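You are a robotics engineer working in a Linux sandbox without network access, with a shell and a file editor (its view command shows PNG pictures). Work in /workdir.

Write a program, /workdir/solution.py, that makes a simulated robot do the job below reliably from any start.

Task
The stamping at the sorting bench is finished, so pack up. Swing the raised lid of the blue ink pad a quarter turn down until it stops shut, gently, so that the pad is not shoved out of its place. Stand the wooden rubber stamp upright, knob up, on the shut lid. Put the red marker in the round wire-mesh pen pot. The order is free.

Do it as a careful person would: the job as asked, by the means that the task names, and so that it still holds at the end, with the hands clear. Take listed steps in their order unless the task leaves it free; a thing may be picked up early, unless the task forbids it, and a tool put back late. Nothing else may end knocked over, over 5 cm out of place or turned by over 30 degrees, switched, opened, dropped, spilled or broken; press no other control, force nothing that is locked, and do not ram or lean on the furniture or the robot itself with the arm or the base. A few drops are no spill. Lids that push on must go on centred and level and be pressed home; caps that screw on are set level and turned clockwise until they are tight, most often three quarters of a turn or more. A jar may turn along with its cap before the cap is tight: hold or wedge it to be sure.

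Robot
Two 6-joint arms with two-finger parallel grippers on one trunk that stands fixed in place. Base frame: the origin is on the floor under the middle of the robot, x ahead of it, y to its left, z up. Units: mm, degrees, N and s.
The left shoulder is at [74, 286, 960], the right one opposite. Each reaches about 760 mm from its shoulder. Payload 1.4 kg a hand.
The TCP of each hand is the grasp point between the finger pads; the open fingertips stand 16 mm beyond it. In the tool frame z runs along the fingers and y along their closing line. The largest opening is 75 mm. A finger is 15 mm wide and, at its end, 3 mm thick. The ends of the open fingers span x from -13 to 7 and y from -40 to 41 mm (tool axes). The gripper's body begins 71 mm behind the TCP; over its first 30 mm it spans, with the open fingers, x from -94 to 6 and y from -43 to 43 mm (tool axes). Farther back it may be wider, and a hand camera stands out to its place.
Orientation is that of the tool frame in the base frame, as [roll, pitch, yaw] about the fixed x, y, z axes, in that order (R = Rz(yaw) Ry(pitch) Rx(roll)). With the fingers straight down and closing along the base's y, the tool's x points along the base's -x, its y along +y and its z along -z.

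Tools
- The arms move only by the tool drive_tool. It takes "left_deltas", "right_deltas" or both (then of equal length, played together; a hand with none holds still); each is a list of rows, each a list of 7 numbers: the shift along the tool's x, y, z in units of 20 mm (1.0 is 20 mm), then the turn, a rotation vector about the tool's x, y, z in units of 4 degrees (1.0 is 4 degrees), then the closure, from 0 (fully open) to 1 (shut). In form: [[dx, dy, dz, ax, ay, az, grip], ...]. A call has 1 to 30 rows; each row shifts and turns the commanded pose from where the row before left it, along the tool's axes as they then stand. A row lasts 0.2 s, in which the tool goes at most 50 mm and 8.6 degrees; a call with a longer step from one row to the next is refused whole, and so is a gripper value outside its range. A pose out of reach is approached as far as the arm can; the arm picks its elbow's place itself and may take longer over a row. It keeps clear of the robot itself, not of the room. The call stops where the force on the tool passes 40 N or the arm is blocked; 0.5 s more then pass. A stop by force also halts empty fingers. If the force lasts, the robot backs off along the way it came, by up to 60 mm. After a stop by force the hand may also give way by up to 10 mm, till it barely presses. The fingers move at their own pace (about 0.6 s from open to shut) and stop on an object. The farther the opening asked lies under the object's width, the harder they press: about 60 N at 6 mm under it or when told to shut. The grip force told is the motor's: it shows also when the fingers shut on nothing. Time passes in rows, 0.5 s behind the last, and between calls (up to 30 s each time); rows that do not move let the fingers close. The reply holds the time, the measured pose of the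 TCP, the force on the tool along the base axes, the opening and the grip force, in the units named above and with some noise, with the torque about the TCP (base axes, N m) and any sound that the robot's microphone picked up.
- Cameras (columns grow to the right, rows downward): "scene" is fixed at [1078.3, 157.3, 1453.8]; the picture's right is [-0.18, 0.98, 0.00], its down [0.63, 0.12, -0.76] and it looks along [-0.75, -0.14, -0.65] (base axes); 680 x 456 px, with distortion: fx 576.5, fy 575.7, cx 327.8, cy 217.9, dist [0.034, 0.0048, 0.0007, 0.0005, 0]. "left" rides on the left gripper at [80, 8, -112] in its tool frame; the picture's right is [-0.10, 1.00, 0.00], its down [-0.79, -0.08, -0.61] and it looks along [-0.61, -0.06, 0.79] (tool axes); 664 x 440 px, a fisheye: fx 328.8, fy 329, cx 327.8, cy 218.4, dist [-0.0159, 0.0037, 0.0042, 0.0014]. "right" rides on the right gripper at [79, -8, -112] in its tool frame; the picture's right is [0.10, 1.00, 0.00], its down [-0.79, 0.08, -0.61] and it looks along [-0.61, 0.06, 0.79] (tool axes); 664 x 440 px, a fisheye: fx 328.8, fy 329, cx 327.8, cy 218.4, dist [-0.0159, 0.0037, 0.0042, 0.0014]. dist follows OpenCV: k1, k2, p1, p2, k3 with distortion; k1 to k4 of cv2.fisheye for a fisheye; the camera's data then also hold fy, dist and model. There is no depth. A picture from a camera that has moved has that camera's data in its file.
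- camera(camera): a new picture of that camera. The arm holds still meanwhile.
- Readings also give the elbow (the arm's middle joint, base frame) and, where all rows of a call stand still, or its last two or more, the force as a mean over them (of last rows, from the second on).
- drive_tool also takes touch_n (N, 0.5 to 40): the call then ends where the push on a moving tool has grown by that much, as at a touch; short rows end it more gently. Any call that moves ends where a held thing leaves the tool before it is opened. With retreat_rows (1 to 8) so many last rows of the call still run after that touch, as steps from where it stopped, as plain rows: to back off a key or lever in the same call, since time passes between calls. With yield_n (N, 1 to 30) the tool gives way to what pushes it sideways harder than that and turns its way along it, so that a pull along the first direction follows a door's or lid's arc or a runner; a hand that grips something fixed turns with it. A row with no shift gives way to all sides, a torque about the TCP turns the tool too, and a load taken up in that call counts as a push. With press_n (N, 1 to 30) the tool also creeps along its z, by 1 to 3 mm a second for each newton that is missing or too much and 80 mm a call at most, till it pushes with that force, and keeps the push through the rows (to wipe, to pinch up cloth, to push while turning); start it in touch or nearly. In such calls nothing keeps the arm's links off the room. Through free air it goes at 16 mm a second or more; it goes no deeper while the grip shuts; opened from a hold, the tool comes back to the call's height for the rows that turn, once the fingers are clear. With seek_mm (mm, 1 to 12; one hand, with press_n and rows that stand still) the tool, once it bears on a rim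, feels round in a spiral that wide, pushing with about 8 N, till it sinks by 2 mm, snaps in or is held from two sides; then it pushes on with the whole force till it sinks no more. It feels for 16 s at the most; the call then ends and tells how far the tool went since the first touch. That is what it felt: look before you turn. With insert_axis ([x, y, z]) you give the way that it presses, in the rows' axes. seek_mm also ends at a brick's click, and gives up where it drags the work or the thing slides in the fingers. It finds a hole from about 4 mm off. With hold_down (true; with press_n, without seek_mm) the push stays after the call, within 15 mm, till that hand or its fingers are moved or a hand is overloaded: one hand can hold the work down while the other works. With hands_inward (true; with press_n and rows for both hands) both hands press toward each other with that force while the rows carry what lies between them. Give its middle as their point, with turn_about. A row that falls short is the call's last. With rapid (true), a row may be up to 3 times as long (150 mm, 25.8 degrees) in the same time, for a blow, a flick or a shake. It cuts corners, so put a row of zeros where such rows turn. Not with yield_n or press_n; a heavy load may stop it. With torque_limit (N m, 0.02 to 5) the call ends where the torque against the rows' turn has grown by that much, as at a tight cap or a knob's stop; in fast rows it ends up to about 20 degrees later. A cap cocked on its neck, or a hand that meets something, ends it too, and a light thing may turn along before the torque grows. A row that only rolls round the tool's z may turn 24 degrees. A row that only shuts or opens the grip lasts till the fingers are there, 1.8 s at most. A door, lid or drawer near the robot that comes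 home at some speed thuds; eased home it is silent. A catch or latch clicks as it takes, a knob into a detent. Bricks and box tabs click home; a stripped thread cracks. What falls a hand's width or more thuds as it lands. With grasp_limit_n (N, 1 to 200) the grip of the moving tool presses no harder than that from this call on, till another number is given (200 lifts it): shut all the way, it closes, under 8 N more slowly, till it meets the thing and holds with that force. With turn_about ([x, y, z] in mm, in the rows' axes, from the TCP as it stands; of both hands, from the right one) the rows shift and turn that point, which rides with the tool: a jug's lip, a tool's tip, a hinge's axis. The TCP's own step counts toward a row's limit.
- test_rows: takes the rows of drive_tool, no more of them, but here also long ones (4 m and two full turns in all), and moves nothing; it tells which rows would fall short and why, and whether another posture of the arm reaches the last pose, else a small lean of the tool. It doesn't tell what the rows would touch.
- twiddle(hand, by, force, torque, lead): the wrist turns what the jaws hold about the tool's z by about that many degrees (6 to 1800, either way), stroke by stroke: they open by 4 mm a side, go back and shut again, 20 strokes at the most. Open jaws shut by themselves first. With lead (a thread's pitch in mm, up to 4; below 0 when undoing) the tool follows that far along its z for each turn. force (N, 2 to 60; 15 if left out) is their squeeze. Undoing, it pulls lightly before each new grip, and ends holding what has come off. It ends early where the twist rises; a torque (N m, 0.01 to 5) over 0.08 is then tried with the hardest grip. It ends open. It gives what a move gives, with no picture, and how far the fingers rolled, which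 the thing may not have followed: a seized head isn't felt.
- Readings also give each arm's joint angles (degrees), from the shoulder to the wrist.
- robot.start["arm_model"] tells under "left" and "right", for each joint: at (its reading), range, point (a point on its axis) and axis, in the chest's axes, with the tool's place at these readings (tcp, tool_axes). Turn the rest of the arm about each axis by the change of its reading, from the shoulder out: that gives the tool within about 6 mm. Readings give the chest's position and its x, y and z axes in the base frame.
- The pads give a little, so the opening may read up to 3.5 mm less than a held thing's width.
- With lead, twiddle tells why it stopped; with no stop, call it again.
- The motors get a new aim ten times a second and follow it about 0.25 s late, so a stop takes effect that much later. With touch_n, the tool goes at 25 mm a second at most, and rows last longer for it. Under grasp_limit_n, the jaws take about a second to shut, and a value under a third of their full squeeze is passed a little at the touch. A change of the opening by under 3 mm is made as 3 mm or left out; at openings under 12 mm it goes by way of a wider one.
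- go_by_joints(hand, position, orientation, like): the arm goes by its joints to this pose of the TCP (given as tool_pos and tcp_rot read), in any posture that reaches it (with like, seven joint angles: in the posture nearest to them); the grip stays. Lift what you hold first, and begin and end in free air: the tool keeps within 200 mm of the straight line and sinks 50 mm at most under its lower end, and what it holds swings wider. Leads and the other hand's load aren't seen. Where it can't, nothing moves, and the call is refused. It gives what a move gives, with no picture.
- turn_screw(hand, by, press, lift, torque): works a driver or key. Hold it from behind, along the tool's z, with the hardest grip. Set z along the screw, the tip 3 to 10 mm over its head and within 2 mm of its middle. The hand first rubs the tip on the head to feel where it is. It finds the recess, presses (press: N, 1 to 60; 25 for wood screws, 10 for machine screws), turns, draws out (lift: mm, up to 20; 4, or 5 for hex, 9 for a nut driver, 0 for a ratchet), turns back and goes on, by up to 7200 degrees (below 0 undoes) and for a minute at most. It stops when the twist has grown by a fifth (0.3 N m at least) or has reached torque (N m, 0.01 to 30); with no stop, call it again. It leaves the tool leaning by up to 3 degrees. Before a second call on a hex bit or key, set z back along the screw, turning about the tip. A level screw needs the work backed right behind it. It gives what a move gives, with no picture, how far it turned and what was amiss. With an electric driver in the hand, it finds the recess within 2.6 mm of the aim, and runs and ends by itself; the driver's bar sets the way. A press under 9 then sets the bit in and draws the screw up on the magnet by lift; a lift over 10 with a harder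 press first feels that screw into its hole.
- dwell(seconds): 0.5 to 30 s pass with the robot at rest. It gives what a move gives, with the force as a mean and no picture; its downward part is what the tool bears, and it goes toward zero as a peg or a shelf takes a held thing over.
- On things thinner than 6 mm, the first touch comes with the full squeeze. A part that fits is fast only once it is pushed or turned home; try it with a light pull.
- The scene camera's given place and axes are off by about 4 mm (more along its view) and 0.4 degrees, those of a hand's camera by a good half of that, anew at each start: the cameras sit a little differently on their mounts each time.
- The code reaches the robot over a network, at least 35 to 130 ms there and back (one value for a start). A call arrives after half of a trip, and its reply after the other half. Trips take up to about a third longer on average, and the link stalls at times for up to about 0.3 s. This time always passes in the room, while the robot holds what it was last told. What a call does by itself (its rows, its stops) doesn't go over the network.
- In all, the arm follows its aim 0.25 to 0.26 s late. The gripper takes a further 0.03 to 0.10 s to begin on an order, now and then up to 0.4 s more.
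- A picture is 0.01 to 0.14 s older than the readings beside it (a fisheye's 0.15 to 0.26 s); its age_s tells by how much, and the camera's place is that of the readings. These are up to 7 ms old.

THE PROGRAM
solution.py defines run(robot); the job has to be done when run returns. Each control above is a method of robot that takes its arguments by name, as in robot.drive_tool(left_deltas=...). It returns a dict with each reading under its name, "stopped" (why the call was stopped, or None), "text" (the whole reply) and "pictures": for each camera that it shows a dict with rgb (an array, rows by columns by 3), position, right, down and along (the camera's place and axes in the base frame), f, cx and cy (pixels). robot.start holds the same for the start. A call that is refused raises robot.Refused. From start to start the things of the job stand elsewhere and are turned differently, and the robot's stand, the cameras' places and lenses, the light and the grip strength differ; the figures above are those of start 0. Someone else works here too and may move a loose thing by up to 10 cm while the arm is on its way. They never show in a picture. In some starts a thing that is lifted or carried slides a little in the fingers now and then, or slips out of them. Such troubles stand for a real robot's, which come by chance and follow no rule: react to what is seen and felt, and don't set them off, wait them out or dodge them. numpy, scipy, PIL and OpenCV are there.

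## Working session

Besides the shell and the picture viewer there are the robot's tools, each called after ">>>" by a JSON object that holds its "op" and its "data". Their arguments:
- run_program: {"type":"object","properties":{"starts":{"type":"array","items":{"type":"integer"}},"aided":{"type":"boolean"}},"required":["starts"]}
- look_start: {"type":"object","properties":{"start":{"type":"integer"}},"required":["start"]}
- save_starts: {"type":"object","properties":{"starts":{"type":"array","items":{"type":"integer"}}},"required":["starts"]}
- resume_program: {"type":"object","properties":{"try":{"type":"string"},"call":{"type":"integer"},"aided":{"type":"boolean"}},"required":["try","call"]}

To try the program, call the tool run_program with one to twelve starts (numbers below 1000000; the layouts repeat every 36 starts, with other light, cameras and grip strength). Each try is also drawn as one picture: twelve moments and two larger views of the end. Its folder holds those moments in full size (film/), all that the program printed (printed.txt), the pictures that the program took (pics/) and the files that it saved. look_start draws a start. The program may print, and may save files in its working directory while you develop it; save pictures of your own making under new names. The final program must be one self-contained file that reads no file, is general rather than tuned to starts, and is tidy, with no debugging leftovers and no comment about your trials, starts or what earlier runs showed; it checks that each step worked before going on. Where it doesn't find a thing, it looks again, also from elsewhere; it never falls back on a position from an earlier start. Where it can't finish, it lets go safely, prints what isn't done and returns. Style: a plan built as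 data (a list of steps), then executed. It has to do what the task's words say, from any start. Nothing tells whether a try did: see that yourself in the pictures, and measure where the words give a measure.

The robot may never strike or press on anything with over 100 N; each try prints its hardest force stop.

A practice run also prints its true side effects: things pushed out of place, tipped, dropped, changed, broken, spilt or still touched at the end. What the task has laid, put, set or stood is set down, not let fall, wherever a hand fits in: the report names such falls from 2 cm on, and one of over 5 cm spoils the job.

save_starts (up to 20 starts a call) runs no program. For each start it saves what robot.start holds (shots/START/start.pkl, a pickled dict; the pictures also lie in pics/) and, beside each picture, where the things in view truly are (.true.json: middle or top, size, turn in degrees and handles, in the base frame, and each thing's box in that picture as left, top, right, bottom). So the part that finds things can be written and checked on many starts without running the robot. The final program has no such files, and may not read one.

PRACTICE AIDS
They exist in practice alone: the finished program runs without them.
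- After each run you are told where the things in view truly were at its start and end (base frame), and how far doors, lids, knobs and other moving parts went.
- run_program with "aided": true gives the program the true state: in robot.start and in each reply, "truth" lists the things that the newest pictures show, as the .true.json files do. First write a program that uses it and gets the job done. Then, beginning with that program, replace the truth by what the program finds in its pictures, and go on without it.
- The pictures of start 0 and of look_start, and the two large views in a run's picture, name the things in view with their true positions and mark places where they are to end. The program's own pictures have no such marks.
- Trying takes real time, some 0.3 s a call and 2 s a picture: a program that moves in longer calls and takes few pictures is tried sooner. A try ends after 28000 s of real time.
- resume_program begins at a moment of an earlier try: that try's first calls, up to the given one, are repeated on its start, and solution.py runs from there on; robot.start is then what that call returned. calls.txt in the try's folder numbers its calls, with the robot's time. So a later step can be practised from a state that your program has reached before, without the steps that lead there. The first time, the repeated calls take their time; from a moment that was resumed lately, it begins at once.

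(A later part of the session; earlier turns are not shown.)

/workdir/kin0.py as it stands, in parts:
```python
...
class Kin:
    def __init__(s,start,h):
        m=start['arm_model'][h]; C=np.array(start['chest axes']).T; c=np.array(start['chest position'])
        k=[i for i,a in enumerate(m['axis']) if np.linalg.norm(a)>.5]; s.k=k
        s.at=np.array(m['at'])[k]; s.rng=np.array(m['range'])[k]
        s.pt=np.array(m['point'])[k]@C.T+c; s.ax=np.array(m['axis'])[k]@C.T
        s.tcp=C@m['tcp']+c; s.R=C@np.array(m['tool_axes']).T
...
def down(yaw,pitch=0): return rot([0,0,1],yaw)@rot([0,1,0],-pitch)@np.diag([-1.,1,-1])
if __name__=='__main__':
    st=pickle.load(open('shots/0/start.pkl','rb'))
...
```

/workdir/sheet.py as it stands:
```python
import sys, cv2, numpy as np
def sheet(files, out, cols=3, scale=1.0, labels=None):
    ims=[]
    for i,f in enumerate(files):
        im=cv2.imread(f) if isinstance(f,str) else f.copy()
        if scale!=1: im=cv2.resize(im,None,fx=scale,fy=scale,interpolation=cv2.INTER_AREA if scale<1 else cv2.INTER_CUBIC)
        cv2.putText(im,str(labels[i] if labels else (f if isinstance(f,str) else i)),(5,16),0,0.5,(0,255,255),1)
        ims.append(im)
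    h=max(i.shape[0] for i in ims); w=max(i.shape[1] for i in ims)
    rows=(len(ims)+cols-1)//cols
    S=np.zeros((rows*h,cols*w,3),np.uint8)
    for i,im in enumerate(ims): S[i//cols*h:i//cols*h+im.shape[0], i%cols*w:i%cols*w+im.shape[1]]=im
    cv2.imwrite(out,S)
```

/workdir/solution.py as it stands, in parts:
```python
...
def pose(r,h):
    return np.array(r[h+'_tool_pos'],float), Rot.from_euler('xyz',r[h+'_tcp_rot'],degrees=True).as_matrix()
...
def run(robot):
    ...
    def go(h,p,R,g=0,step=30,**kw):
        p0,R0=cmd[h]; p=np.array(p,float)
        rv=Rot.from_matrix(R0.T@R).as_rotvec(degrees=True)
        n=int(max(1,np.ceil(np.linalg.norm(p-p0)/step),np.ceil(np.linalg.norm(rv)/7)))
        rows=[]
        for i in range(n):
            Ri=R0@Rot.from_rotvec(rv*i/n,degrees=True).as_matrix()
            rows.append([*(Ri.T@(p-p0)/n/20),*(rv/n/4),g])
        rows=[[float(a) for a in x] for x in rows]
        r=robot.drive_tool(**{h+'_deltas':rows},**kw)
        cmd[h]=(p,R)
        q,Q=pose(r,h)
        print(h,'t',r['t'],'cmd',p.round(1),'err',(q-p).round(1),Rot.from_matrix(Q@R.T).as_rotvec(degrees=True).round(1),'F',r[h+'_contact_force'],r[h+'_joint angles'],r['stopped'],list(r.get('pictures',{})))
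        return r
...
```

View /workdir/v/h.png

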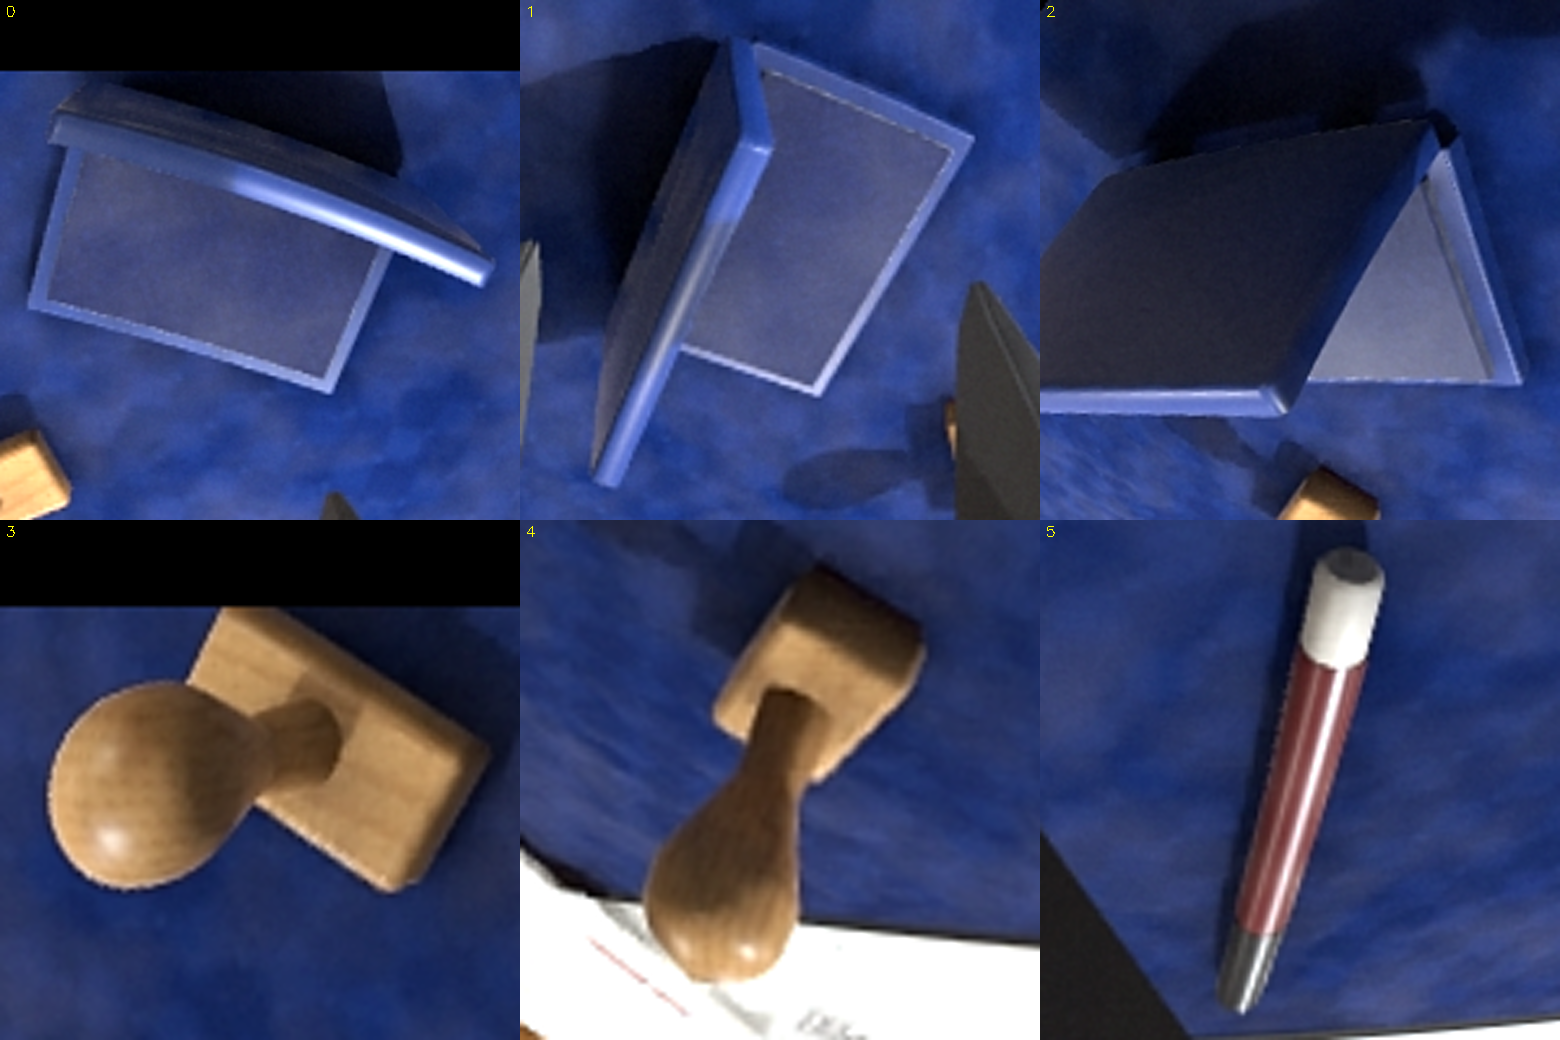

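```bash
mkdir -p /workdir/src; cd /workdir/src; cat > a_head.py <<'E'
"""Pack up the stamping bench: shut the ink pad, stand the stamp on it, put the marker in the pen pot.

Units are mm and degrees, in the robot's base frame unless a name says otherwise.
"""
from collections import namedtuple
from dataclasses import dataclass, field, replace
from itertools import product

import cv2
import numpy as np
from scipy.spatial.transform import Rotation

BENCH_Z = 720.0
X, Y, Z = np.eye(3)


# ---------------------------------------------------------------- geometry

def unit(v):
    v = np.asarray(v, float)
    return v / np.maximum(np.linalg.norm(v, axis=-1, keepdims=True), 1e-9)


def turn(axis, degrees):
    """Rotation matrix (or a stack of them, for an array of angles) about an axis."""
    return Rotation.from_rotvec(np.multiply.outer(degrees, unit(axis)), degrees=True).as_matrix()


def turn_vector(matrix):
    return Rotation.from_matrix(matrix).as_rotvec(degrees=True)


def turn_onto(a, b):
    """The least rotation that takes direction a to direction b."""
    return Rotation.align_vectors([b], [a])[0].as_matrix()


def ramp(value, low, high):
    return np.clip((value - low) / (high - low), 0, 1)


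def spaced(low, high, step):
    """Middles of the equal pieces, about a step long, of an interval."""
    count = max(1, round((high - low) / step))
    return low + (np.arange(count) + 0.5) * (high - low) / count


class Pose(namedtuple("Pose", "at axes")):
    """A place and a rotation matrix whose columns are the local axes."""

    def outer(self, points):
        return np.asarray(points, float) @ self.axes.T + self.at

    def inner(self, points):
        return (np.asarray(points, float) - self.at) @ self.axes

    def __matmul__(self, other):
        return Pose(self.outer(other.at), self.axes @ other.axes)

    def inverse(self):
        return Pose(-self.at @ self.axes, self.axes.T)

    def shifted(self, by):
        return Pose(self.at + by, self.axes)


ORIGIN = Pose(np.zeros(3), np.eye(3))
E
cat > b_shapes.py <<'E'


# ---------------------------------------------------------------- what the things look like

EDGE_BINS = 12
WOOD, RED, WHITE, GREY, BLUE = range(EDGE_BINS, EDGE_BINS + 5)

# Outline points with their tangents, and points that should show a colour, in the thing's own frame.
Template = namedtuple("Template", "points tangents spots colours")


class Box:
    def __init__(self, low, high, pose=ORIGIN):
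        self.low, self.high, self.pose = np.array(low, float), np.array(high, float), pose

    def outline(self, eye, step):
        points, tangents = [], []
        for axis, corner in product(range(3), product(*zip(self.low, self.high))):
            if corner[axis] == self.low[axis] and self.high[axis] - self.low[axis] > 10:
                line = np.outer(spaced(0, self.high[axis] - self.low[axis], step), np.eye(3)[axis]) + corner
                points.append(self.pose.outer(line))
                tangents.append(np.tile(self.pose.axes[:, axis], (len(line), 1)))
        return np.vstack(points), np.vstack(tangents)

    def covers(self, eye, points, beyond):
        """Whether the sight line to each point (with beyond: also past it) runs through the box."""
        start = self.pose.inner(eye)
        ray = self.pose.inner(points) - start + 1e-9
        a, b = (self.low + 0.5 - start) / ray, (self.high - 0.5 - start) / ray
        enter, leave = np.minimum(a, b).max(1), np.maximum(a, b).min(1)
        return (enter < leave) & (beyond | (enter < 1))


class Ball:
    def __init__(self, middle, radius):
        self.middle, self.radius = np.array(middle, float), radius

    def outline(self, eye, step):
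        sight = unit(self.middle - eye)
        spokes = turn(sight, spaced(0, 360, np.degrees(step / self.radius))) @ unit(np.cross(sight, [0.6, 0.7, 0.1]))
        return self.middle + self.radius * spokes, np.cross(sight, spokes)

    def covers(self, eye, points, beyond):
        ray = unit(points - eye)
        depth = ray @ (self.middle - eye)
        near = np.linalg.norm(eye + depth[:, None] * ray - self.middle, axis=1) < self.radius - 0.5
        return near & (beyond | (depth < np.linalg.norm(points - eye, axis=1)))


def seen_outline(solids, eye, step, silhouette):
    points, tangents = map(np.vstack, zip(*(solid.outline(eye, step) for solid in solids)))
    hidden = np.any([solid.covers(eye, points, silhouette) for solid in solids], axis=0)
    return points[~hidden], tangents[~hidden]


def ring(radius, height, step):
    spokes = turn(Z, spaced(0, 360, np.degrees(step / radius))) @ X
    return radius * spokes + height * Z, np.cross(Z, spokes)


def painted(*groups):
    spots = np.vstack([np.reshape(points, (-1, 3)) for _, points in groups]).astype(float)
    return spots, np.concatenate([np.full(np.size(points) // 3, colour) for colour, points in groups])


class Pad:
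    """The ink pad: origin under its middle, x along the hinge, the hinge at +y."""
    name = "ink pad"
    HALF_LENGTH, HALF_WIDTH, HINGE_Z, TOP = 55.0, 36.0, 8.0, 15.0
    rest, key_spot, key_colour = ORIGIN, 8 * Z, BLUE

    def __init__(self, lid_angle):
        self.lid_angle, self.yaws = lid_angle, np.arange(0, 360 if lid_angle else 180, 7.5)
        a, b = self.HALF_LENGTH, self.HALF_WIDTH
        self.lid = Pose(np.array([0, b, self.HINGE_Z]), turn(X, -lid_angle))
        self.solids = [Box([-a, -b, 0], [a, b, self.TOP])] if not lid_angle else [
            Box([-a, -b, 0], [a, b, self.HINGE_Z]),
            Box([5 - a, 5 - b, 9], [a - 5, b - 5, 10.5]),
            Box([-a, -2 * b, 0], [a, 0, self.TOP - self.HINGE_Z], self.lid)]

    def template(self, eye, step):
        grid = np.array(list(product([-45, 0, 45], [-26, 0, 26], [8])))
        lid = self.lid.outer(grid - [0, self.HALF_WIDTH, 4])[:3]
        return Template(*seen_outline(self.solids, eye, 2 * step, False), *painted((BLUE, grid), (BLUE, lid)))


class Stamp:
    """The stamp: origin under its foot, z up to the knob, x along the block."""
    name = "rubber stamp"
    KNOB, KNOB_RADIUS = 61 * Z, 17.0
    key_spot, key_colour = 20 * Z, WOOD
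    solids = [Box([-31, -16, 2], [31, 16, 21]), Ball(KNOB, KNOB_RADIUS), Ball(48 * Z, 11), Ball(37 * Z, 7), Ball(27 * Z, 8)]

    def __init__(self, rest=ORIGIN):
        self.rest, self.yaws = rest, np.arange(0, 180 if rest is ORIGIN else 360, 15.0)

    def template(self, eye, step):
        points, tangents = seen_outline(self.solids, eye, step, True)
        middles = np.where(points[:, 2:] > 30, self.KNOB, 12 * Z)
        away = np.cross(tangents, unit(points - eye))
        around = points + 6 * unit(away * np.sum(away * (points - middles), axis=1, keepdims=True))
        around = around[points[:, 2] < 22]
        wood = [*product([-22, 22], [-8, 8], [20]), *product([-8, 8], [-8, 8], [61]), (0, 0, 40), (0, 0, 20)]
        return Template(points, tangents, *painted((WOOD, wood), (BLUE, around[::max(1, len(around) // 6)])))


class Marker:
    """The marker: origin at the white end, z along it to the cap's end."""
    name = "red marker"
    LENGTH, RADIUS, BARREL = 164.5, 7.0, (17.0, 118.5)
    rest = Pose(np.array([-LENGTH / 2, 0, RADIUS]), turn(Y, 90))
    key_spot, key_colour, yaws = LENGTH / 2 * Z, RED, np.arange(0, 360, 5.0)

    def template(self, eye, step):
        side = unit(np.cross(Z, eye))
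        front = np.cross(side, Z) * self.RADIUS

        def along(low, high, offsets, gap):
            return np.array([z * Z + offset * side for z in spaced(low, high, gap) for offset in offsets])

        sides = along(2, self.LENGTH - 2, (-self.RADIUS, self.RADIUS), 3 * step)
        bands = [z * Z + front + offset * side for z in self.BARREL for offset in (-2, 2)]
        ends = [z * Z + front * np.sign((eye[2] - z) * (1 if z else -1)) * -0.8 for z in (0, self.LENGTH)]
        tangents = [Z] * len(sides) + [side] * (len(bands) + len(ends))
        return Template(np.vstack([sides, bands, ends]), np.array(tangents), *painted(
            (WHITE, along(2, 14, (-2, 2), 6) + front), (RED, along(*self.BARREL, (-4, 4), 17) + 0.8 * front),
            (GREY, along(122, self.LENGTH, (-3, 3), 14) + 0.9 * front), (BLUE, along(0, self.LENGTH, (-14, 14), 55))))


class Pot:
    """The pen pot: origin under its middle."""
    name = "pen pot"
    RADIUS, HEIGHT = 40.0, 98.0
    rest, key_spot, key_colour, yaws = ORIGIN, 2 * Z, GREY, np.zeros(1)

    def template(self, eye, step):
        rim, rim_tangents = ring(self.RADIUS - 2, self.HEIGHT - 2.5, 2 * step)
        across = 2.4 * unit(np.cross(rim_tangents, rim - eye))
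        foot, foot_tangents = ring(self.RADIUS - 0.5, 2.5, step)
        return Template(np.vstack([rim + across, rim - across, foot]), np.vstack([rim_tangents, rim_tangents, foot_tangents]),
                        *painted((GREY, rim[::max(1, len(rim) // 10)]), (GREY, ring(30, 2, 20)[0]), (BLUE, ring(52, 0, 32)[0])))


OPEN_PAD, SHUT_PAD, STAMP, MARKER, POT = Pad(85.0), Pad(0.0), Stamp(), Marker(), Pot()
E
cat > c_view.py <<'E'


# ---------------------------------------------------------------- finding things in a picture

Sighting = namedtuple("Sighting", "shape pose score")


def colour_maps(rgb):
    r, g, b = cv2.split(cv2.GaussianBlur(rgb, (0, 0), 0.8))
    warm, light = (r - b) / (r + b + 10), (r + g + b) / 3
    redness = (r - g) / (r + g + 10)
    return [ramp(warm, 0.05, 0.15) * ramp(redness, -0.03, 0.01) * ramp(redness, 0.36, 0.26) * ramp(g - b, 0, 6),
            ramp(redness, 0.08, 0.2) * ramp(warm, 0.03, 0.14) * ramp((g - b) / (r + 10), 0.2, 0.1),
            ramp(light, 60, 110) * ramp(abs(warm), 0.25, 0.15),
            ramp(abs(warm), 0.26, 0.14) * ramp(light, 150, 115) * ramp(redness, 0.2, 0.1),
            ramp(-warm, 0.04, 0.14)]


def edge_maps(rgb, cloth):
    """For each direction, how much each pixel lies on a straight edge, measured against the cloth's own mottle."""
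    smooth = cv2.GaussianBlur(np.sqrt(rgb + 10), (0, 0), 0.7)
    gx, gy = cv2.Scharr(smooth, -1, 1, 0), cv2.Scharr(smooth, -1, 0, 1)
    mottle = np.vstack([gx[cloth], gy[cloth]]) if cloth.sum() > 2000 else gx.reshape(-1, 3)
    size = np.linalg.norm(mottle, axis=1)
    mottle = mottle[size <= np.percentile(size, 85)]
    spread = mottle.T @ mottle / len(mottle)
    whiten = np.linalg.inv(np.linalg.cholesky(spread + (0.03 * np.trace(spread) + 1e-6) * np.eye(3))).astype(np.float32)
    gx, gy = gx @ whiten.T, gy @ whiten.T
    v, u = np.mgrid[-6:7, -6:7]
    maps = []
    for angle in np.arange(EDGE_BINS) * np.pi / EDGE_BINS:
        c, s = float(np.cos(angle)), float(np.sin(angle))
        line = np.exp(-(u * c + v * s) ** 2 / 18 - (v * c - u * s) ** 2 / 0.4).astype(np.float32)
        line /= line.sum()
        across = np.square(cv2.filter2D(gy * c - gx * s, -1, line)) @ np.ones(3, np.float32)
        along = cv2.filter2D(np.square(gx * c + gy * s) @ np.ones(3, np.float32), -1, line)
        maps.append(across / (cv2.dilate(across, np.ones((3, 3))) + 2 * along + 6))
    return maps


class View:
    """A picture with its camera, and the evidence for edges and colours in it."""
    UNSEEN = [0.15] * EDGE_BINS + [0.5] * 5

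    def __init__(self, picture, tcp=None):
        self.picture, self.tcp = picture, tcp
        axes = np.column_stack([picture["right"], picture["down"], picture["along"]])
        self.camera = Pose(np.array(picture["position"], float), Rotation.from_matrix(axes).as_matrix())
        rgb = np.asarray(picture["rgb"], np.float32)
        colours = colour_maps(rgb)
        self.maps = np.stack(edge_maps(rgb, colours[-1] > 0.9) + colours)
        self.blind = np.zeros(rgb.shape[:2], bool)
        border = np.ones_like(self.blind)
        border[2:-2, 2:-2] = False
        self.hide(border)

    def hide(self, mask):
        self.blind |= mask
        self.maps[:, mask] = np.array(self.UNSEEN)[:, None]

    def project(self, points):
        p = self.picture
        x, y, z = np.moveaxis(self.camera.inner(points).astype(np.float32), -1, 0)
        k = [float(value) for value in p["dist"]]
        if p["model"] == "fisheye":
            radius = np.sqrt(x * x + y * y) + 1e-6
            angle = np.arctan2(radius, z)
            s = angle * angle
            scale = angle * (1 + s * (k[0] + s * (k[1] + s * (k[2] + s * k[3])))) / radius
            x, y = x * scale, y * scale
        else:
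            z = np.maximum(z, 1)
            x, y = np.clip(x / z, -2, 2), np.clip(y / z, -2, 2)
            s = x * x + y * y
            scale = 1 + s * (k[0] + s * (k[1] + s * k[4]))
            x, y = (x * scale + 2 * k[2] * x * y + k[3] * (s + 2 * x * x),
                    y * scale + 2 * k[3] * x * y + k[2] * (s + 2 * y * y))
        return p["cx"] + p["f"] * x, p["cy"] + p["fy"] * y

    def pixels(self, points):
        u, v = self.project(points)
        height, width = self.blind.shape
        return np.clip(v + 0.5, 0, height - 1).astype(int), np.clip(u + 0.5, 0, width - 1).astype(int)

    def sees(self, points):
        return ~self.blind[self.pixels(points)]

    def widened(self, reach):
        """The maps with each edge spread over so many pixels to either side."""
        if reach < 1:
            return self.maps
        maps = self.maps.copy()
        disc = cv2.getStructuringElement(cv2.MORPH_ELLIPSE, (2 * reach + 1,) * 2)
        for edges in maps[:EDGE_BINS]:
            edges[:] = cv2.GaussianBlur(cv2.dilate(edges, disc), (0, 0), reach / 2)
        return maps

    def pixels_per_mm(self, point):
        return self.picture["f"] / np.linalg.norm(point - self.camera.at)

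    def scorer(self, shape, pose, step, maps):
        """A function that rates poses near this one: the mean edge evidence, scaled down where colours are amiss."""
        template = shape.template(pose.inner(self.camera.at), step)
        u0, v0 = self.project(pose.outer(template.points))
        u1, v1 = self.project(pose.outer(template.points + template.tangents))
        bins = np.rint(np.arctan2(v1 - v0, u1 - u0) * EDGE_BINS / np.pi).astype(int) % EDGE_BINS
        weights = np.hypot(u1 - u0, v1 - v0)
        points, layers = np.vstack([template.points, template.spots]), np.concatenate([bins, template.colours])

        def rate(places, axes):
            values = maps[(layers, *self.pixels(places[:, None] + points @ np.swapaxes(axes, -1, -2)))]
            return values[:, :len(bins)] @ weights / weights.sum() * values[:, len(bins):].mean(1) ** 2

        return rate

    def candidates(self, shape, middle, radius, level, count):
        """The best few distinct (x, y, yaw) on a coarse grid, for the thing at rest on a level surface."""
        line = np.arange(-radius, radius + 1, 5.0)
        grid = np.stack(np.meshgrid(middle[0] + line, middle[1] + line, [level]), -1).reshape(-1, 3)
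        key = self.pixels(grid + shape.rest.outer(shape.key_spot))
        coloured = cv2.dilate(self.maps[shape.key_colour] * ~self.blind, np.ones((5, 5)))
        grid = grid[(coloured[key] > 0.5) & (np.hypot(*(grid - middle)[:, :2].T) <= radius) & within_reach(grid)]
        if not len(grid):
            return []
        scale = self.pixels_per_mm(np.median(grid, axis=0))
        maps = self.widened(round(3 * scale))
        tiles = np.floor(grid[:, :2] * scale / (0.25 * self.picture["f"])) @ [1, 1000]
        scores = np.zeros((len(grid), len(shape.yaws)))
        for tile, (i, yaw) in product(np.unique(tiles), enumerate(shape.yaws)):
            chosen = tiles == tile
            body = Pose(np.zeros(3), turn(Z, yaw)) @ shape.rest
            places = grid[chosen] + body.at
            scores[chosen, i] = self.scorer(shape, Pose(places.mean(0), body.axes), 12, maps)(places, body.axes)
        best = []
        for _ in range(count):
            i, j = np.unravel_index(scores.argmax(), scores.shape)
            if scores[i, j] <= 0.05:
                break
            best.append((*grid[i, :2], shape.yaws[j]))
            alike = np.cos(np.radians(shape.yaws - shape.yaws[j])) > 0.9
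            scores[np.ix_(np.linalg.norm(grid - grid[i], axis=1) < 11, alike)] = 0
        return best

    def fit(self, shape, poses_of, spread, doubt, reaches):
        """Climb to the best parameters by the cross-entropy method; doubt is each one's prior deviation."""
        random = np.random.default_rng(0)
        mean, root = np.zeros(len(spread)), np.diag(spread)
        for maps in reaches:
            places, axes = poses_of(mean[None])
            rate = self.scorer(shape, Pose(places[0], axes[0]), 3.5, maps)
            for _ in range(6):
                tries = mean + random.normal(size=(90, len(mean))) @ root
                elite = tries[np.argsort(rate(*poses_of(tries)) - 0.006 * np.square(tries / doubt).sum(1))[-14:]]
                root = np.linalg.cholesky(0.5 * root.T @ root + 0.5 * (elite - mean).T @ (elite - mean) / len(elite)).T
                mean = elite.mean(0)
        return mean, float(rate(*poses_of(mean[None]))[0])

    def refine(self, shape, x, y, yaw, level, reaches):
        """Fit the thing at rest. A hand's camera is not quite where it is read, so its tilt and height are fitted
        too, and the thing's pose is given as it lies from the fingers."""
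        eye, pivot = self.camera.at, shape.rest.outer(shape.key_spot)[2] * Z
        tcp = eye if self.tcp is None else self.tcp

        def frames(p):
            tilt = Rotation.from_rotvec(p[:, 3:5] @ np.eye(3)[:2], degrees=True).as_matrix()
            up, sight = tilt[:, :, 2], np.array([x, y, level]) + pivot + p[:, :2] @ np.eye(3)[:2] - eye
            depth = (up @ (tcp - eye) - (tcp[2] - level - pivot[2] - p[:, 5])) / np.sum(up * sight, axis=1)
            return tilt, eye + depth[:, None] * sight - tilt @ pivot, tilt @ turn(Z, yaw + p[:, 2])

        def poses_of(p):
            _, places, axes = frames(p)
            return places + axes @ shape.rest.at, axes @ shape.rest.axes

        loose = 0.05 if self.tcp is None else 1.0
        best, score = self.fit(shape, poses_of, [3, 3, 4, 2 * loose, 2 * loose, 3 * loose],
                               [99, 99, 99, 4 * loose, 4 * loose, 5 * loose], reaches)
        tilt, place, axes = (item[0] for item in frames(best[None]))
        self.dbg = Pose(place, axes) @ shape.rest, best
        return Sighting(shape, Pose(tcp + (place - tcp) @ tilt, tilt.T @ axes) @ shape.rest, score)

    def find(self, shape, middle=(400, 0, 0), radius=750, level=BENCH_Z, count=8):
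        """Sightings of the thing within a radius of a place, the best first."""
        sightings, reaches = [], None
        for x, y, yaw in self.candidates(shape, np.array(middle, float), radius, level, count):
            scale = self.pixels_per_mm(np.array([x, y, level]))
            reaches = reaches or [self.widened(round(mm * scale)) for mm in (2.5, 1.0, 0)]
            sightings.append((self.refine(shape, x, y, yaw, level, reaches), self.dbg))
        sightings.sort(key=lambda s: -s[0].score)
        self.dbgs = [s[1] for s in sightings]
        return [s[0] for s in sightings]


def within_reach(points):
    sideways = abs(points[..., 1]) - 300
    return (np.hypot(points[..., 0] - 60, sideways) < 760) & (points[..., 0] > -50)
E
cd ..; cat > build.sh <<'E'
#!/bin/bash
cd /workdir; cat src/[a-z]_*.py > ${1:-lib.py}
E
chmod +x build.sh; ./build.sh
cat > dev.py <<'E'
import pickle, json, time, sys
from lib import *
from sheet import sheet
def truth(i):
    T={}
    for c in ['left','right','scene']:
        for t in json.load(open(f'/workdir/shots/{i}/pics/000_{c}.true.json'))['things']: T[t['name']]=t
    return T
def true_pose(T,shape):
    t=T[shape.name]; c=np.array(t['centre'],float)
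    if shape.name=='red marker':
        R=turn(Z,t['yaw']+90); return Pose(np.array([*c[:2],720])+R@X*7.75,R)@shape.rest
    return Pose(np.array([*c[:2],720.]),turn(Z,t['yaw']))
def draw(v,shape,pose,r=None,size=400,gain=1.4,spots=True):
    t=shape.template(pose.inner(v.camera.at),3.5)
    u,w=v.project(pose.outer(t.points)); cx,cy=int((u.min()+u.max())/2),int((w.min()+w.max())/2)
    r=r or int(max(np.ptp(u),np.ptp(w))/2*1.25)+3; s=size/(2*r)
    M=np.array([[s,0,size/2-s*cx],[0,s,size/2-s*cy]])
    im=cv2.warpAffine(np.clip(v.picture['rgb'][:,:,::-1]*gain,0,255).astype(np.uint8),M,(size,size),flags=cv2.INTER_CUBIC)
    for a,b in zip(u,w): cv2.circle(im,(int(round(s*(a-cx)+size/2)),int(round(s*(b-cy)+size/2))),1,(0,255,0),-1)
    if spots:
        u,w=v.project(pose.outer(t.spots))
        for a,b,c in zip(u,w,t.colours): cv2.drawMarker(im,(int(s*(a-cx)+size/2),int(s*(b-cy)+size/2)),{WOOD:(0,0,255),RED:(0,255,255),WHITE:(255,0,0),GREY:(255,255,255),BLUE:(255,255,0)}[c],0,5)
    return im
def perr(shape,p,q):
    d=p.outer(shape.key_spot)-q.outer(shape.key_spot); y=turn_vector(p.axes@q.axes.T)[2]
    per=360 if shape in (OPEN_PAD,MARKER) else 180
    return d, (0 if shape is POT else (y+per/2)%per-per/2)
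E
cat > t_scene.py <<'E'
from dev import *
import multiprocessing as mp
cv2.setNumThreads(1)
def one(i):
    st=pickle.load(open(f'shots/{i}/start.pkl','rb')); T=truth(i)
    t0=time.time(); v=View(st['pictures']['scene']); s=f'{i} {time.time()-t0:.1f}s '
    for sh in [OPEN_PAD,STAMP,MARKER,POT]:
        t0=time.time(); f=v.find(sh); q=true_pose(T,sh)
        if not f: s+='| NONE '; continue
        d,y=perr(sh,f[0].pose,q)
        wrong=[x.score for x in f if np.linalg.norm(perr(sh,x.pose,q)[0])>25 or abs(perr(sh,x.pose,q)[1])>25]
        bad='!!' if np.linalg.norm(d)>25 or abs(y)>15 else ''
        s+=f'| {bad}{f[0].score:.2f}/{max(wrong+[0]):.2f} {d[0]:.0f},{d[1]:.0f},{y:.0f} {time.time()-t0:.1f}s '
    return s
if __name__=='__main__':
    with mp.Pool(2) as p:
        for s in p.imap(one,eval(sys.argv[1])): print(s,flush=True)
E
export OMP_NUM_THREADS=1 OPENBLAS_NUM_THREADS=1; python3 t_scene.py "range(36)"
```

```text
0 0.6s | 0.53/0.41 -3,-3,-0 4.3s | 0.56/0.40 -7,-9,-2 0.7s | 0.79/0.33 -3,-4,-0 0.2s | 0.53/0.11 1,-4,0 0.2s 
1 0.5s | 0.60/0.38 3,6,0 4.9s | 0.56/0.25 -1,1,-4 0.6s | 0.81/0.33 0,2,0 0.3s | 0.57/0.00 5,5,0 0.2s 
2 0.5s | 0.64/0.43 -7,1,0 4.8s | 0.56/0.36 -10,-2,-7 0.5s | 0.80/0.34 -10,2,0 0.3s | 0.59/0.11 -7,1,0 0.2s 
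3 0.5s | 0.50/0.46 0,7,1 3.9s | 0.58/0.25 4,-1,-1 0.6s | 0.78/0.36 3,3,0 0.4s | 0.53/0.25 0,9,0 0.2s 
4 0.5s | 0.54/0.39 -11,2,1 3.8s | 0.47/0.16 -15,-1,-11 0.6s | 0.80/0.31 -11,2,-0 0.3s | 0.55/0.12 -6,4,0 0.2s 
5 0.5s | 0.58/0.41 2,-1,-0 4.5s | 0.49/0.26 3,-2,-10 0.6s | 0.80/0.29 1,-2,-0 0.2s | 0.56/0.12 2,-1,0 0.2s 
6 0.4s | 0.47/0.31 10,7,0 3.9s | 0.44/0.34 11,11,-10 0.6s | 0.78/0.29 8,7,0 0.3s | 0.63/0.10 11,7,0 0.2s 
7 0.5s | 0.61/0.41 -8,-9,1 3.2s | 0.50/0.22 -6,-9,9 0.8s | 0.77/0.34 -8,-8,-0 0.4s | 0.62/0.14 -2,-9,0 0.2s 
8 0.4s | 0.50/0.37 -1,-7,1 3.7s | 0.34/0.17 -2,-8,8 0.6s | 0.77/0.33 -9,-8,0 0.3s | 0.40/0.10 -7,-10,0 0.2s 
9 0.5s | 0.53/0.48 -4,-7,0 4.6s | 0.46/0.31 -9,-13,4 0.6s | 0.79/0.33 -4,-10,-0 0.3s | 0.53/0.13 -1,-7,0 0.2s 
10 0.4s | 0.53/0.43 1,3,0 2.9s | 0.43/0.34 -2,4,0 0.9s | 0.77/0.37 2,5,-1 0.3s | 0.46/0.09 3,3,0 0.2s 
11 0.5s | 0.64/0.39 -7,0,0 4.6s | 0.67/0.00 -9,-7,-2 0.4s | 0.81/0.34 -6,-3,-0 0.2s | 0.50/0.13 -4,-2,0 0.2s 
12 0.5s | 0.40/0.35 3,-3,-1 4.2s | 0.60/0.42 1,-10,0 0.7s | 0.80/0.33 3,-3,-0 0.4s | 0.49/0.14 2,-1,0 0.2s 
13 0.4s | 0.45/0.35 4,-2,0 2.8s | !!0.28/0.28 -4,-7,82 0.7s | 0.77/0.32 3,-2,-0 0.4s | 0.58/0.10 6,-4,0 0.2s 
14 0.5s | 0.57/0.41 -3,-8,0 5.3s | 0.52/0.27 -3,-9,12 0.4s | 0.82/0.29 -4,-7,0 0.3s | 0.50/0.16 -2,-6,0 0.2s 
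15 0.5s | !!0.42/0.42 -9,277,92 2.6s | 0.31/0.27 19,2,-9 0.8s | 0.78/0.33 12,-1,1 0.4s | 0.55/0.11 11,-2,0 0.2s 
16 0.5s | 0.57/0.47 -6,-14,-0 3.6s | 0.46/0.30 -11,-19,11 0.6s | 0.78/0.31 -4,-10,0 0.2s | 0.55/0.10 -1,-10,0 0.1s 
17 0.5s | 0.58/0.39 2,-7,-0 3.6s | 0.51/0.21 -1,-8,11 0.5s | 0.76/0.30 0,-8,-0 0.3s | 0.63/0.11 3,-11,0 0.2s 
18 0.5s | 0.72/0.00 -9,1,1 3.4s | 0.52/0.32 -13,-1,-0 0.6s | 0.78/0.33 -12,4,-0 0.3s | 0.45/0.13 -8,2,0 0.1s 
19 0.4s | 0.56/0.38 10,6,0 3.0s | !!0.40/0.19 11,5,16 0.5s | 0.78/0.33 7,2,-0 0.2s | 0.45/0.14 13,-0,0 0.1s 
20 0.4s | !!0.40/0.40 471,366,-179 2.8s | 0.58/0.19 -5,-0,-1 0.6s | 0.75/0.34 -6,2,-0 0.4s | 0.44/0.15 -8,-4,0 0.2s 
21 0.4s | 0.57/0.39 -9,4,0 3.5s | 0.50/0.21 -14,-1,-0 0.5s | 0.79/0.33 -9,3,-0 0.3s | 0.57/0.10 -7,3,0 0.2s 
22 0.4s | 0.58/0.41 -3,-3,1 4.6s | 0.51/0.18 -5,-7,10 0.4s | 0.79/0.32 -5,-4,0 0.3s | 0.57/0.14 -4,-4,0 0.2s 
23 0.4s | 0.54/0.36 9,1,-1 3.5s | 0.28/0.19 3,-3,-2 0.9s | 0.80/0.34 5,-1,-0 0.3s | 0.49/0.00 9,2,0 0.2s 
24 0.5s | 0.50/0.00 5,-8,0 2.7s | 0.39/0.24 6,-6,12 0.9s | 0.81/0.33 3,-8,0 0.2s | 0.55/0.00 9,-2,0 0.2s 
25 0.5s | 0.49/0.41 -2,-16,0 4.3s | 0.63/0.27 3,-13,4 0.3s | 0.69/0.32 1,-16,-1 0.3s | 0.49/0.18 1,-21,0 0.2s 
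26 0.5s | 0.56/0.42 8,-1,0 4.4s | 0.57/0.22 6,-3,4 0.5s | 0.79/0.33 7,-2,0 0.2s | 0.52/0.14 7,-2,0 0.2s 
27 0.5s | 0.60/0.44 10,9,1 4.9s | 0.42/0.15 13,8,10 0.6s | 0.80/0.33 7,6,0 0.3s | 0.58/0.11 11,6,0 0.2s 
28 0.5s | 0.44/0.34 -7,4,-0 2.8s | 0.49/0.23 -3,-1,8 0.9s | 0.76/0.33 -6,-3,-0 0.4s | 0.61/0.12 1,-5,0 0.2s 
29 0.5s | 0.56/0.42 -6,8,2 4.4s | 0.39/0.19 -6,8,-9 0.8s | 0.76/0.33 -5,10,-1 0.3s | 0.59/0.12 -3,7,0 0.2s 
30 0.5s | 0.43/0.36 6,-7,1 3.6s | 0.55/0.29 1,-9,9 0.8s | 0.81/0.34 3,-8,0 0.3s | 0.59/0.12 7,-9,0 0.2s 
31 0.5s | !!0.38/0.38 -113,427,90 3.6s | 0.54/0.40 -5,-19,1 0.6s | 0.76/0.33 -1,-11,0 0.3s | 0.59/0.10 1,-6,0 0.2s 
32 0.5s | !!0.36/0.36 9,84,78 4.4s | 0.24/0.20 -15,-6,-12 0.8s | 0.80/0.33 -12,-3,-0 0.3s | 0.58/0.10 -8,-3,0 0.2s 
33 0.5s | 0.59/0.38 2,11,-0 2.7s | 0.70/0.16 1,11,0 0.7s | 0.73/0.32 1,12,-0 0.4s | 0.65/0.11 8,8,0 0.2s 
34 0.5s | 0.70/0.59 6,-3,-0 5.5s | 0.66/0.13 5,-2,-1 0.6s | 0.75/0.32 5,-0,-0 0.2s | 0.54/0.14 6,-3,0 0.2s 
35 0.5s | 0.55/0.37 -3,3,0 3.7s | 0.55/0.21 -10,-4,-6 0.6s | 0.76/0.34 -6,1,-1 0.3s | 0.54/0.12 -2,3,0 0.2s 
```

```bash
cd /workdir; cat > t2.py <<'E'
from dev import *
ims=[];lab=[]
for sh,idx in [(STAMP,[0,5,16,22,12]),(OPEN_PAD,[0,5,12,22,1]),(OPEN_PAD,[15,20,31,32,3]),(None,[0])]:
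    for i in idx:
        st=pickle.load(open(f'shots/{i}/start.pkl','rb')); T=truth(i); v=View(st['pictures']['scene'])
        for s in ([sh] if sh else [POT,MARKER]):
            f=v.find(s,true_pose(T,s).outer(s.key_spot),25)
            ims.append(draw(v,s,f[0].pose,size=360)); lab.append(f'{i} {f[0].score:.2f}')
ims.append(cv2.cvtColor(cv2.resize((v.maps[:12].max(0)[220:380,100:260]*255).astype(np.uint8),(360,360)),cv2.COLOR_GRAY2BGR)); lab.append('')
sheet(ims,'v/h.png',5,1,lab)
E
python3 t2.py
```

```text
(no output)
```

View /workdir/v/h.png

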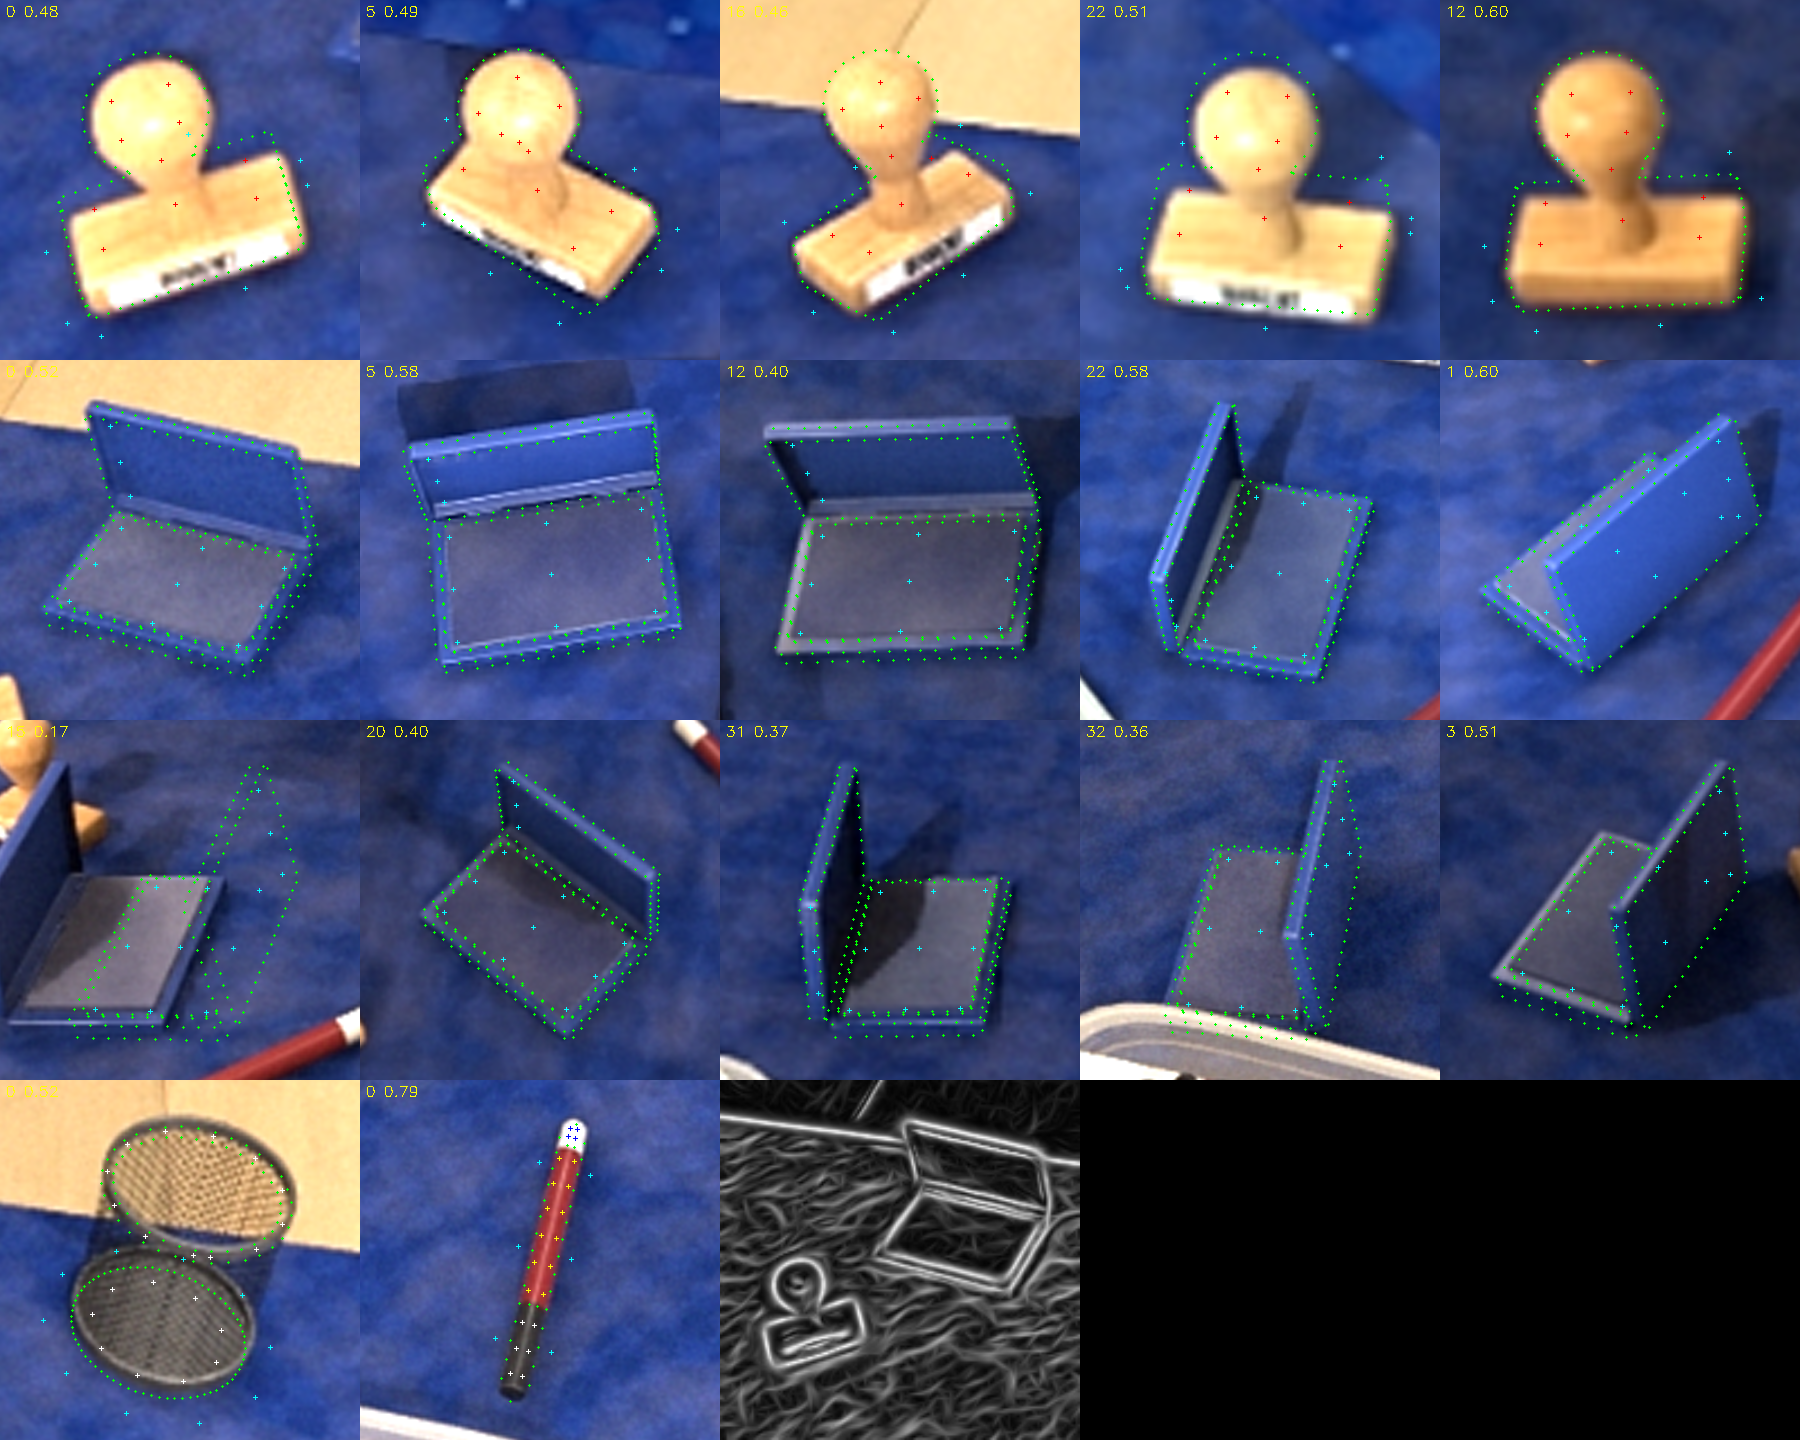

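```bash
cd /workdir; cat > t3.py <<'E'
from dev import *
import lib
from scipy.ndimage import map_coordinates
from scipy.optimize import minimize
def esc(v,tp,pose,maps=None):
    maps=v.maps if maps is None else maps
    P=pose.outer(tp.points); u0,v0=v.project(P); u1,v1=v.project(pose.outer(tp.points+tp.tangents))
    b=np.rint(np.arctan2(v1-v0,u1-u0)*12/np.pi).astype(int)%12
    return map_coordinates(maps,[b,v0,u0],order=1,mode='nearest').mean()
def calib(v,T,shapes,pivot,spread,reaches):
    cam0=v.camera; items=[(s,true_pose(T,s)) for s in shapes]; rng=np.random.default_rng(0)
    def setc(p):
        R=Rotation.from_rotvec(p[:3],degrees=True).as_matrix(); v.camera=Pose(pivot+R@(cam0.at-pivot)+p[3:],R@cam0.axes)
    mean=np.zeros(6); root=np.diag(spread)
    for r in reaches:
        maps=v.widened(r); setc(mean); tps=[s.template(q.inner(v.camera.at),4) for s,q in items]
        def f(p):
            setc(p); return sum(esc(v,tp,q,maps) for tp,(s,q) in zip(tps,items))-0.003*np.square(p/spread).sum()
        for it in range(7):
            tr=mean+rng.normal(size=(80,6))@root; el=tr[np.argsort([f(p) for p in tr])[-12:]]
            root=np.linalg.cholesky(.5*root.T@root+.5*(el-mean).T@(el-mean)/12).T; mean=el.mean(0)
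    setc(mean); return mean,f(mean)/len(items)
if __name__=='__main__':
    V=[]
    for i in [0,1,2,3,4,5,6,7,11,12,14,16,17,21,22,24,26,27,29,30,34,35]:
        st=pickle.load(open(f'shots/{i}/start.pkl','rb')); T=truth(i); v=View(st['pictures']['scene'])
        m,s=calib(v,T,[OPEN_PAD,MARKER,POT,STAMP],np.array([450,0,730.]),np.array([.4,.4,.4,7,7,7]),[6,3,1,0]); V.append((v,T)); print(i,m.round(1),round(s,2),end='; ')
    def opt(name,make,x0):
        x=np.array(x0,float)
        def f(x):
            s=make(x); return np.mean([esc(v,s.template((q:=true_pose(T,s)).inner(v.camera.at),2),q) for v,T in V])
        best=f(x); print('\n',name,best)
        for step in [2,1,1,.5,.5]:
            for k in range(len(x)):
                for sg in (1,-1):
                    for _ in range(4):
                        y=x.copy(); y[k]+=sg*step; fy=f(y)
                        if fy>best: x,best=y,fy
                        else: break
        print(x,best)
    def mk(x):
        s=Stamp(); s.solids=[Box([-x[0],-x[1],x[2]],[x[0],x[1],x[3]]),Ball(x[4]*Z,x[5]),Ball(x[6]*Z,x[7]),Ball(37*Z,x[8]),Ball(27*Z,8)]; return s
    opt('stamp',mk,[31,14,3,20,61,17,48,11,7])
    def mk(x):
        s=Pad(85.); a,b=x[0],x[1]; s.lid=Pose(np.array([0,36,8.]),turn(X,-85))
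        s.solids=[Box([-a,-b,x[2]],[a,b,x[3]]),Box([-x[4],-x[5],x[6]-1.2],[x[4],x[5],x[6]]),Box([-x[7],-x[8],x[9]],[x[7],x[10],x[11]],s.lid)]; return s
    opt('pad',mk,[55,36,0,8,50,31,10.5,55,72,0,0,7])
    def mk(x):
        class P(Pot):
            def template(self,eye,step):
                rim,rt=ring(x[0],x[1],2*step); ac=x[2]*unit(np.cross(rt,rim-eye)); ft,tt=ring(x[3],x[4],2*step); a2=x[5]*unit(np.cross(tt,ft-eye))
                return Template(np.vstack([rim+ac,rim-ac,ft+a2,ft-a2]),np.vstack([rt,rt,tt,tt]),None,None)
        return P()
    opt('pot',mk,[40,96,2.4,40,3,2])
    def mk(x):
        s=Marker(); s.RADIUS=x[0]; s.BARREL=(x[1],x[2]); s.LENGTH=x[3]; return s
    opt('marker',mk,[7,17,118.5,164.5])
E
export OMP_NUM_THREADS=1 OPENBLAS_NUM_THREADS=1; time python3 t3.py
```

```text
0 [ 0.  -0.   0.1  1.3  2.8 -4.3] 0.61; 1 [-0.2 -0.6  0.2 -1.2 -3.6 -1.1] 0.58; 2 [-0.3 -0.1  0.1  7.5 -1.7 -0.6] 0.59; 3 [ 0.2  0.1 -0.  -3.7  1.5  6.3] 0.58; 4 [ 0.1 -0.4  0.4  6.  -3.4 -9.6] 0.54; 5 [ 0.1 -0.1  0.3  0.5  1.4  4. ] 0.56; 6 [-0.3 -0.4  0.4 -8.6 -7.6 -1.3] 0.56; 7 [ 0.1 -0.4  0.1  4.3  8.4 -2.5] 0.56; 11 [0.4 0.  0.  7.6 3.4 2.7] 0.61; 12 [ 0.1  0.1  0.1 -2.7 -2.3 -8. ] 0.57; 14 [ 0.3  0.1 -0.1  3.1  6.4  0.1] 0.54; 16 [ 0.9 -0.4 -0.5 -2.6 11.1 -9.3] 0.55; 17 [ 0.4 -0.5 -0.2  2.5  8.1  4. ] 0.58; 21 [-0.1 -0.8  0.4  9.9 -4.8 -3.6] 0.56; 22 [-0.  -0.2 -0.4  3.6  4.  -0.3] 0.58; 24 [ 0.3  0.2 -0.2 -3.7  8.6  2.2] 0.54; 26 [-0.2  0.5 -0.3 -7.6  1.7 -0.7] 0.57; 27 [ 0.1  0.4 -0.7 -7.4 -4.2  5.3] 0.55; 29 [-0.2 -0.3  0.1  4.4 -8.7 -1.7] 0.53; 30 [ 0.8 -0.5 -0.5 -3.3  8.6  0.4] 0.56; 34 [-0.6 -0.1 -0.  -4.9  2.4 -0. ] 0.6; 35 [ 0.7 -0.5  0.1  2.8 -2.  -6.2] 0.56; 
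 stamp 0.5143036
[30.  15.   3.  15.5 60.  16.  47.  11.   8.5] 0.63559896

 pad 0.5490054
[55.  36.5  6.5  6.  49.5 31.5 10.  54.  71.5  0.  -2.   8. ] 0.6102636

 pot 0.46799594
[38.5 96.   2.4 41.5 10.   0. ] 0.61886704

 marker 0.7714567
[  7.   20.  118.5 163.5] 0.7939663
real	0m41.225s
user	0m40.130s
sys	0m0.552s
```

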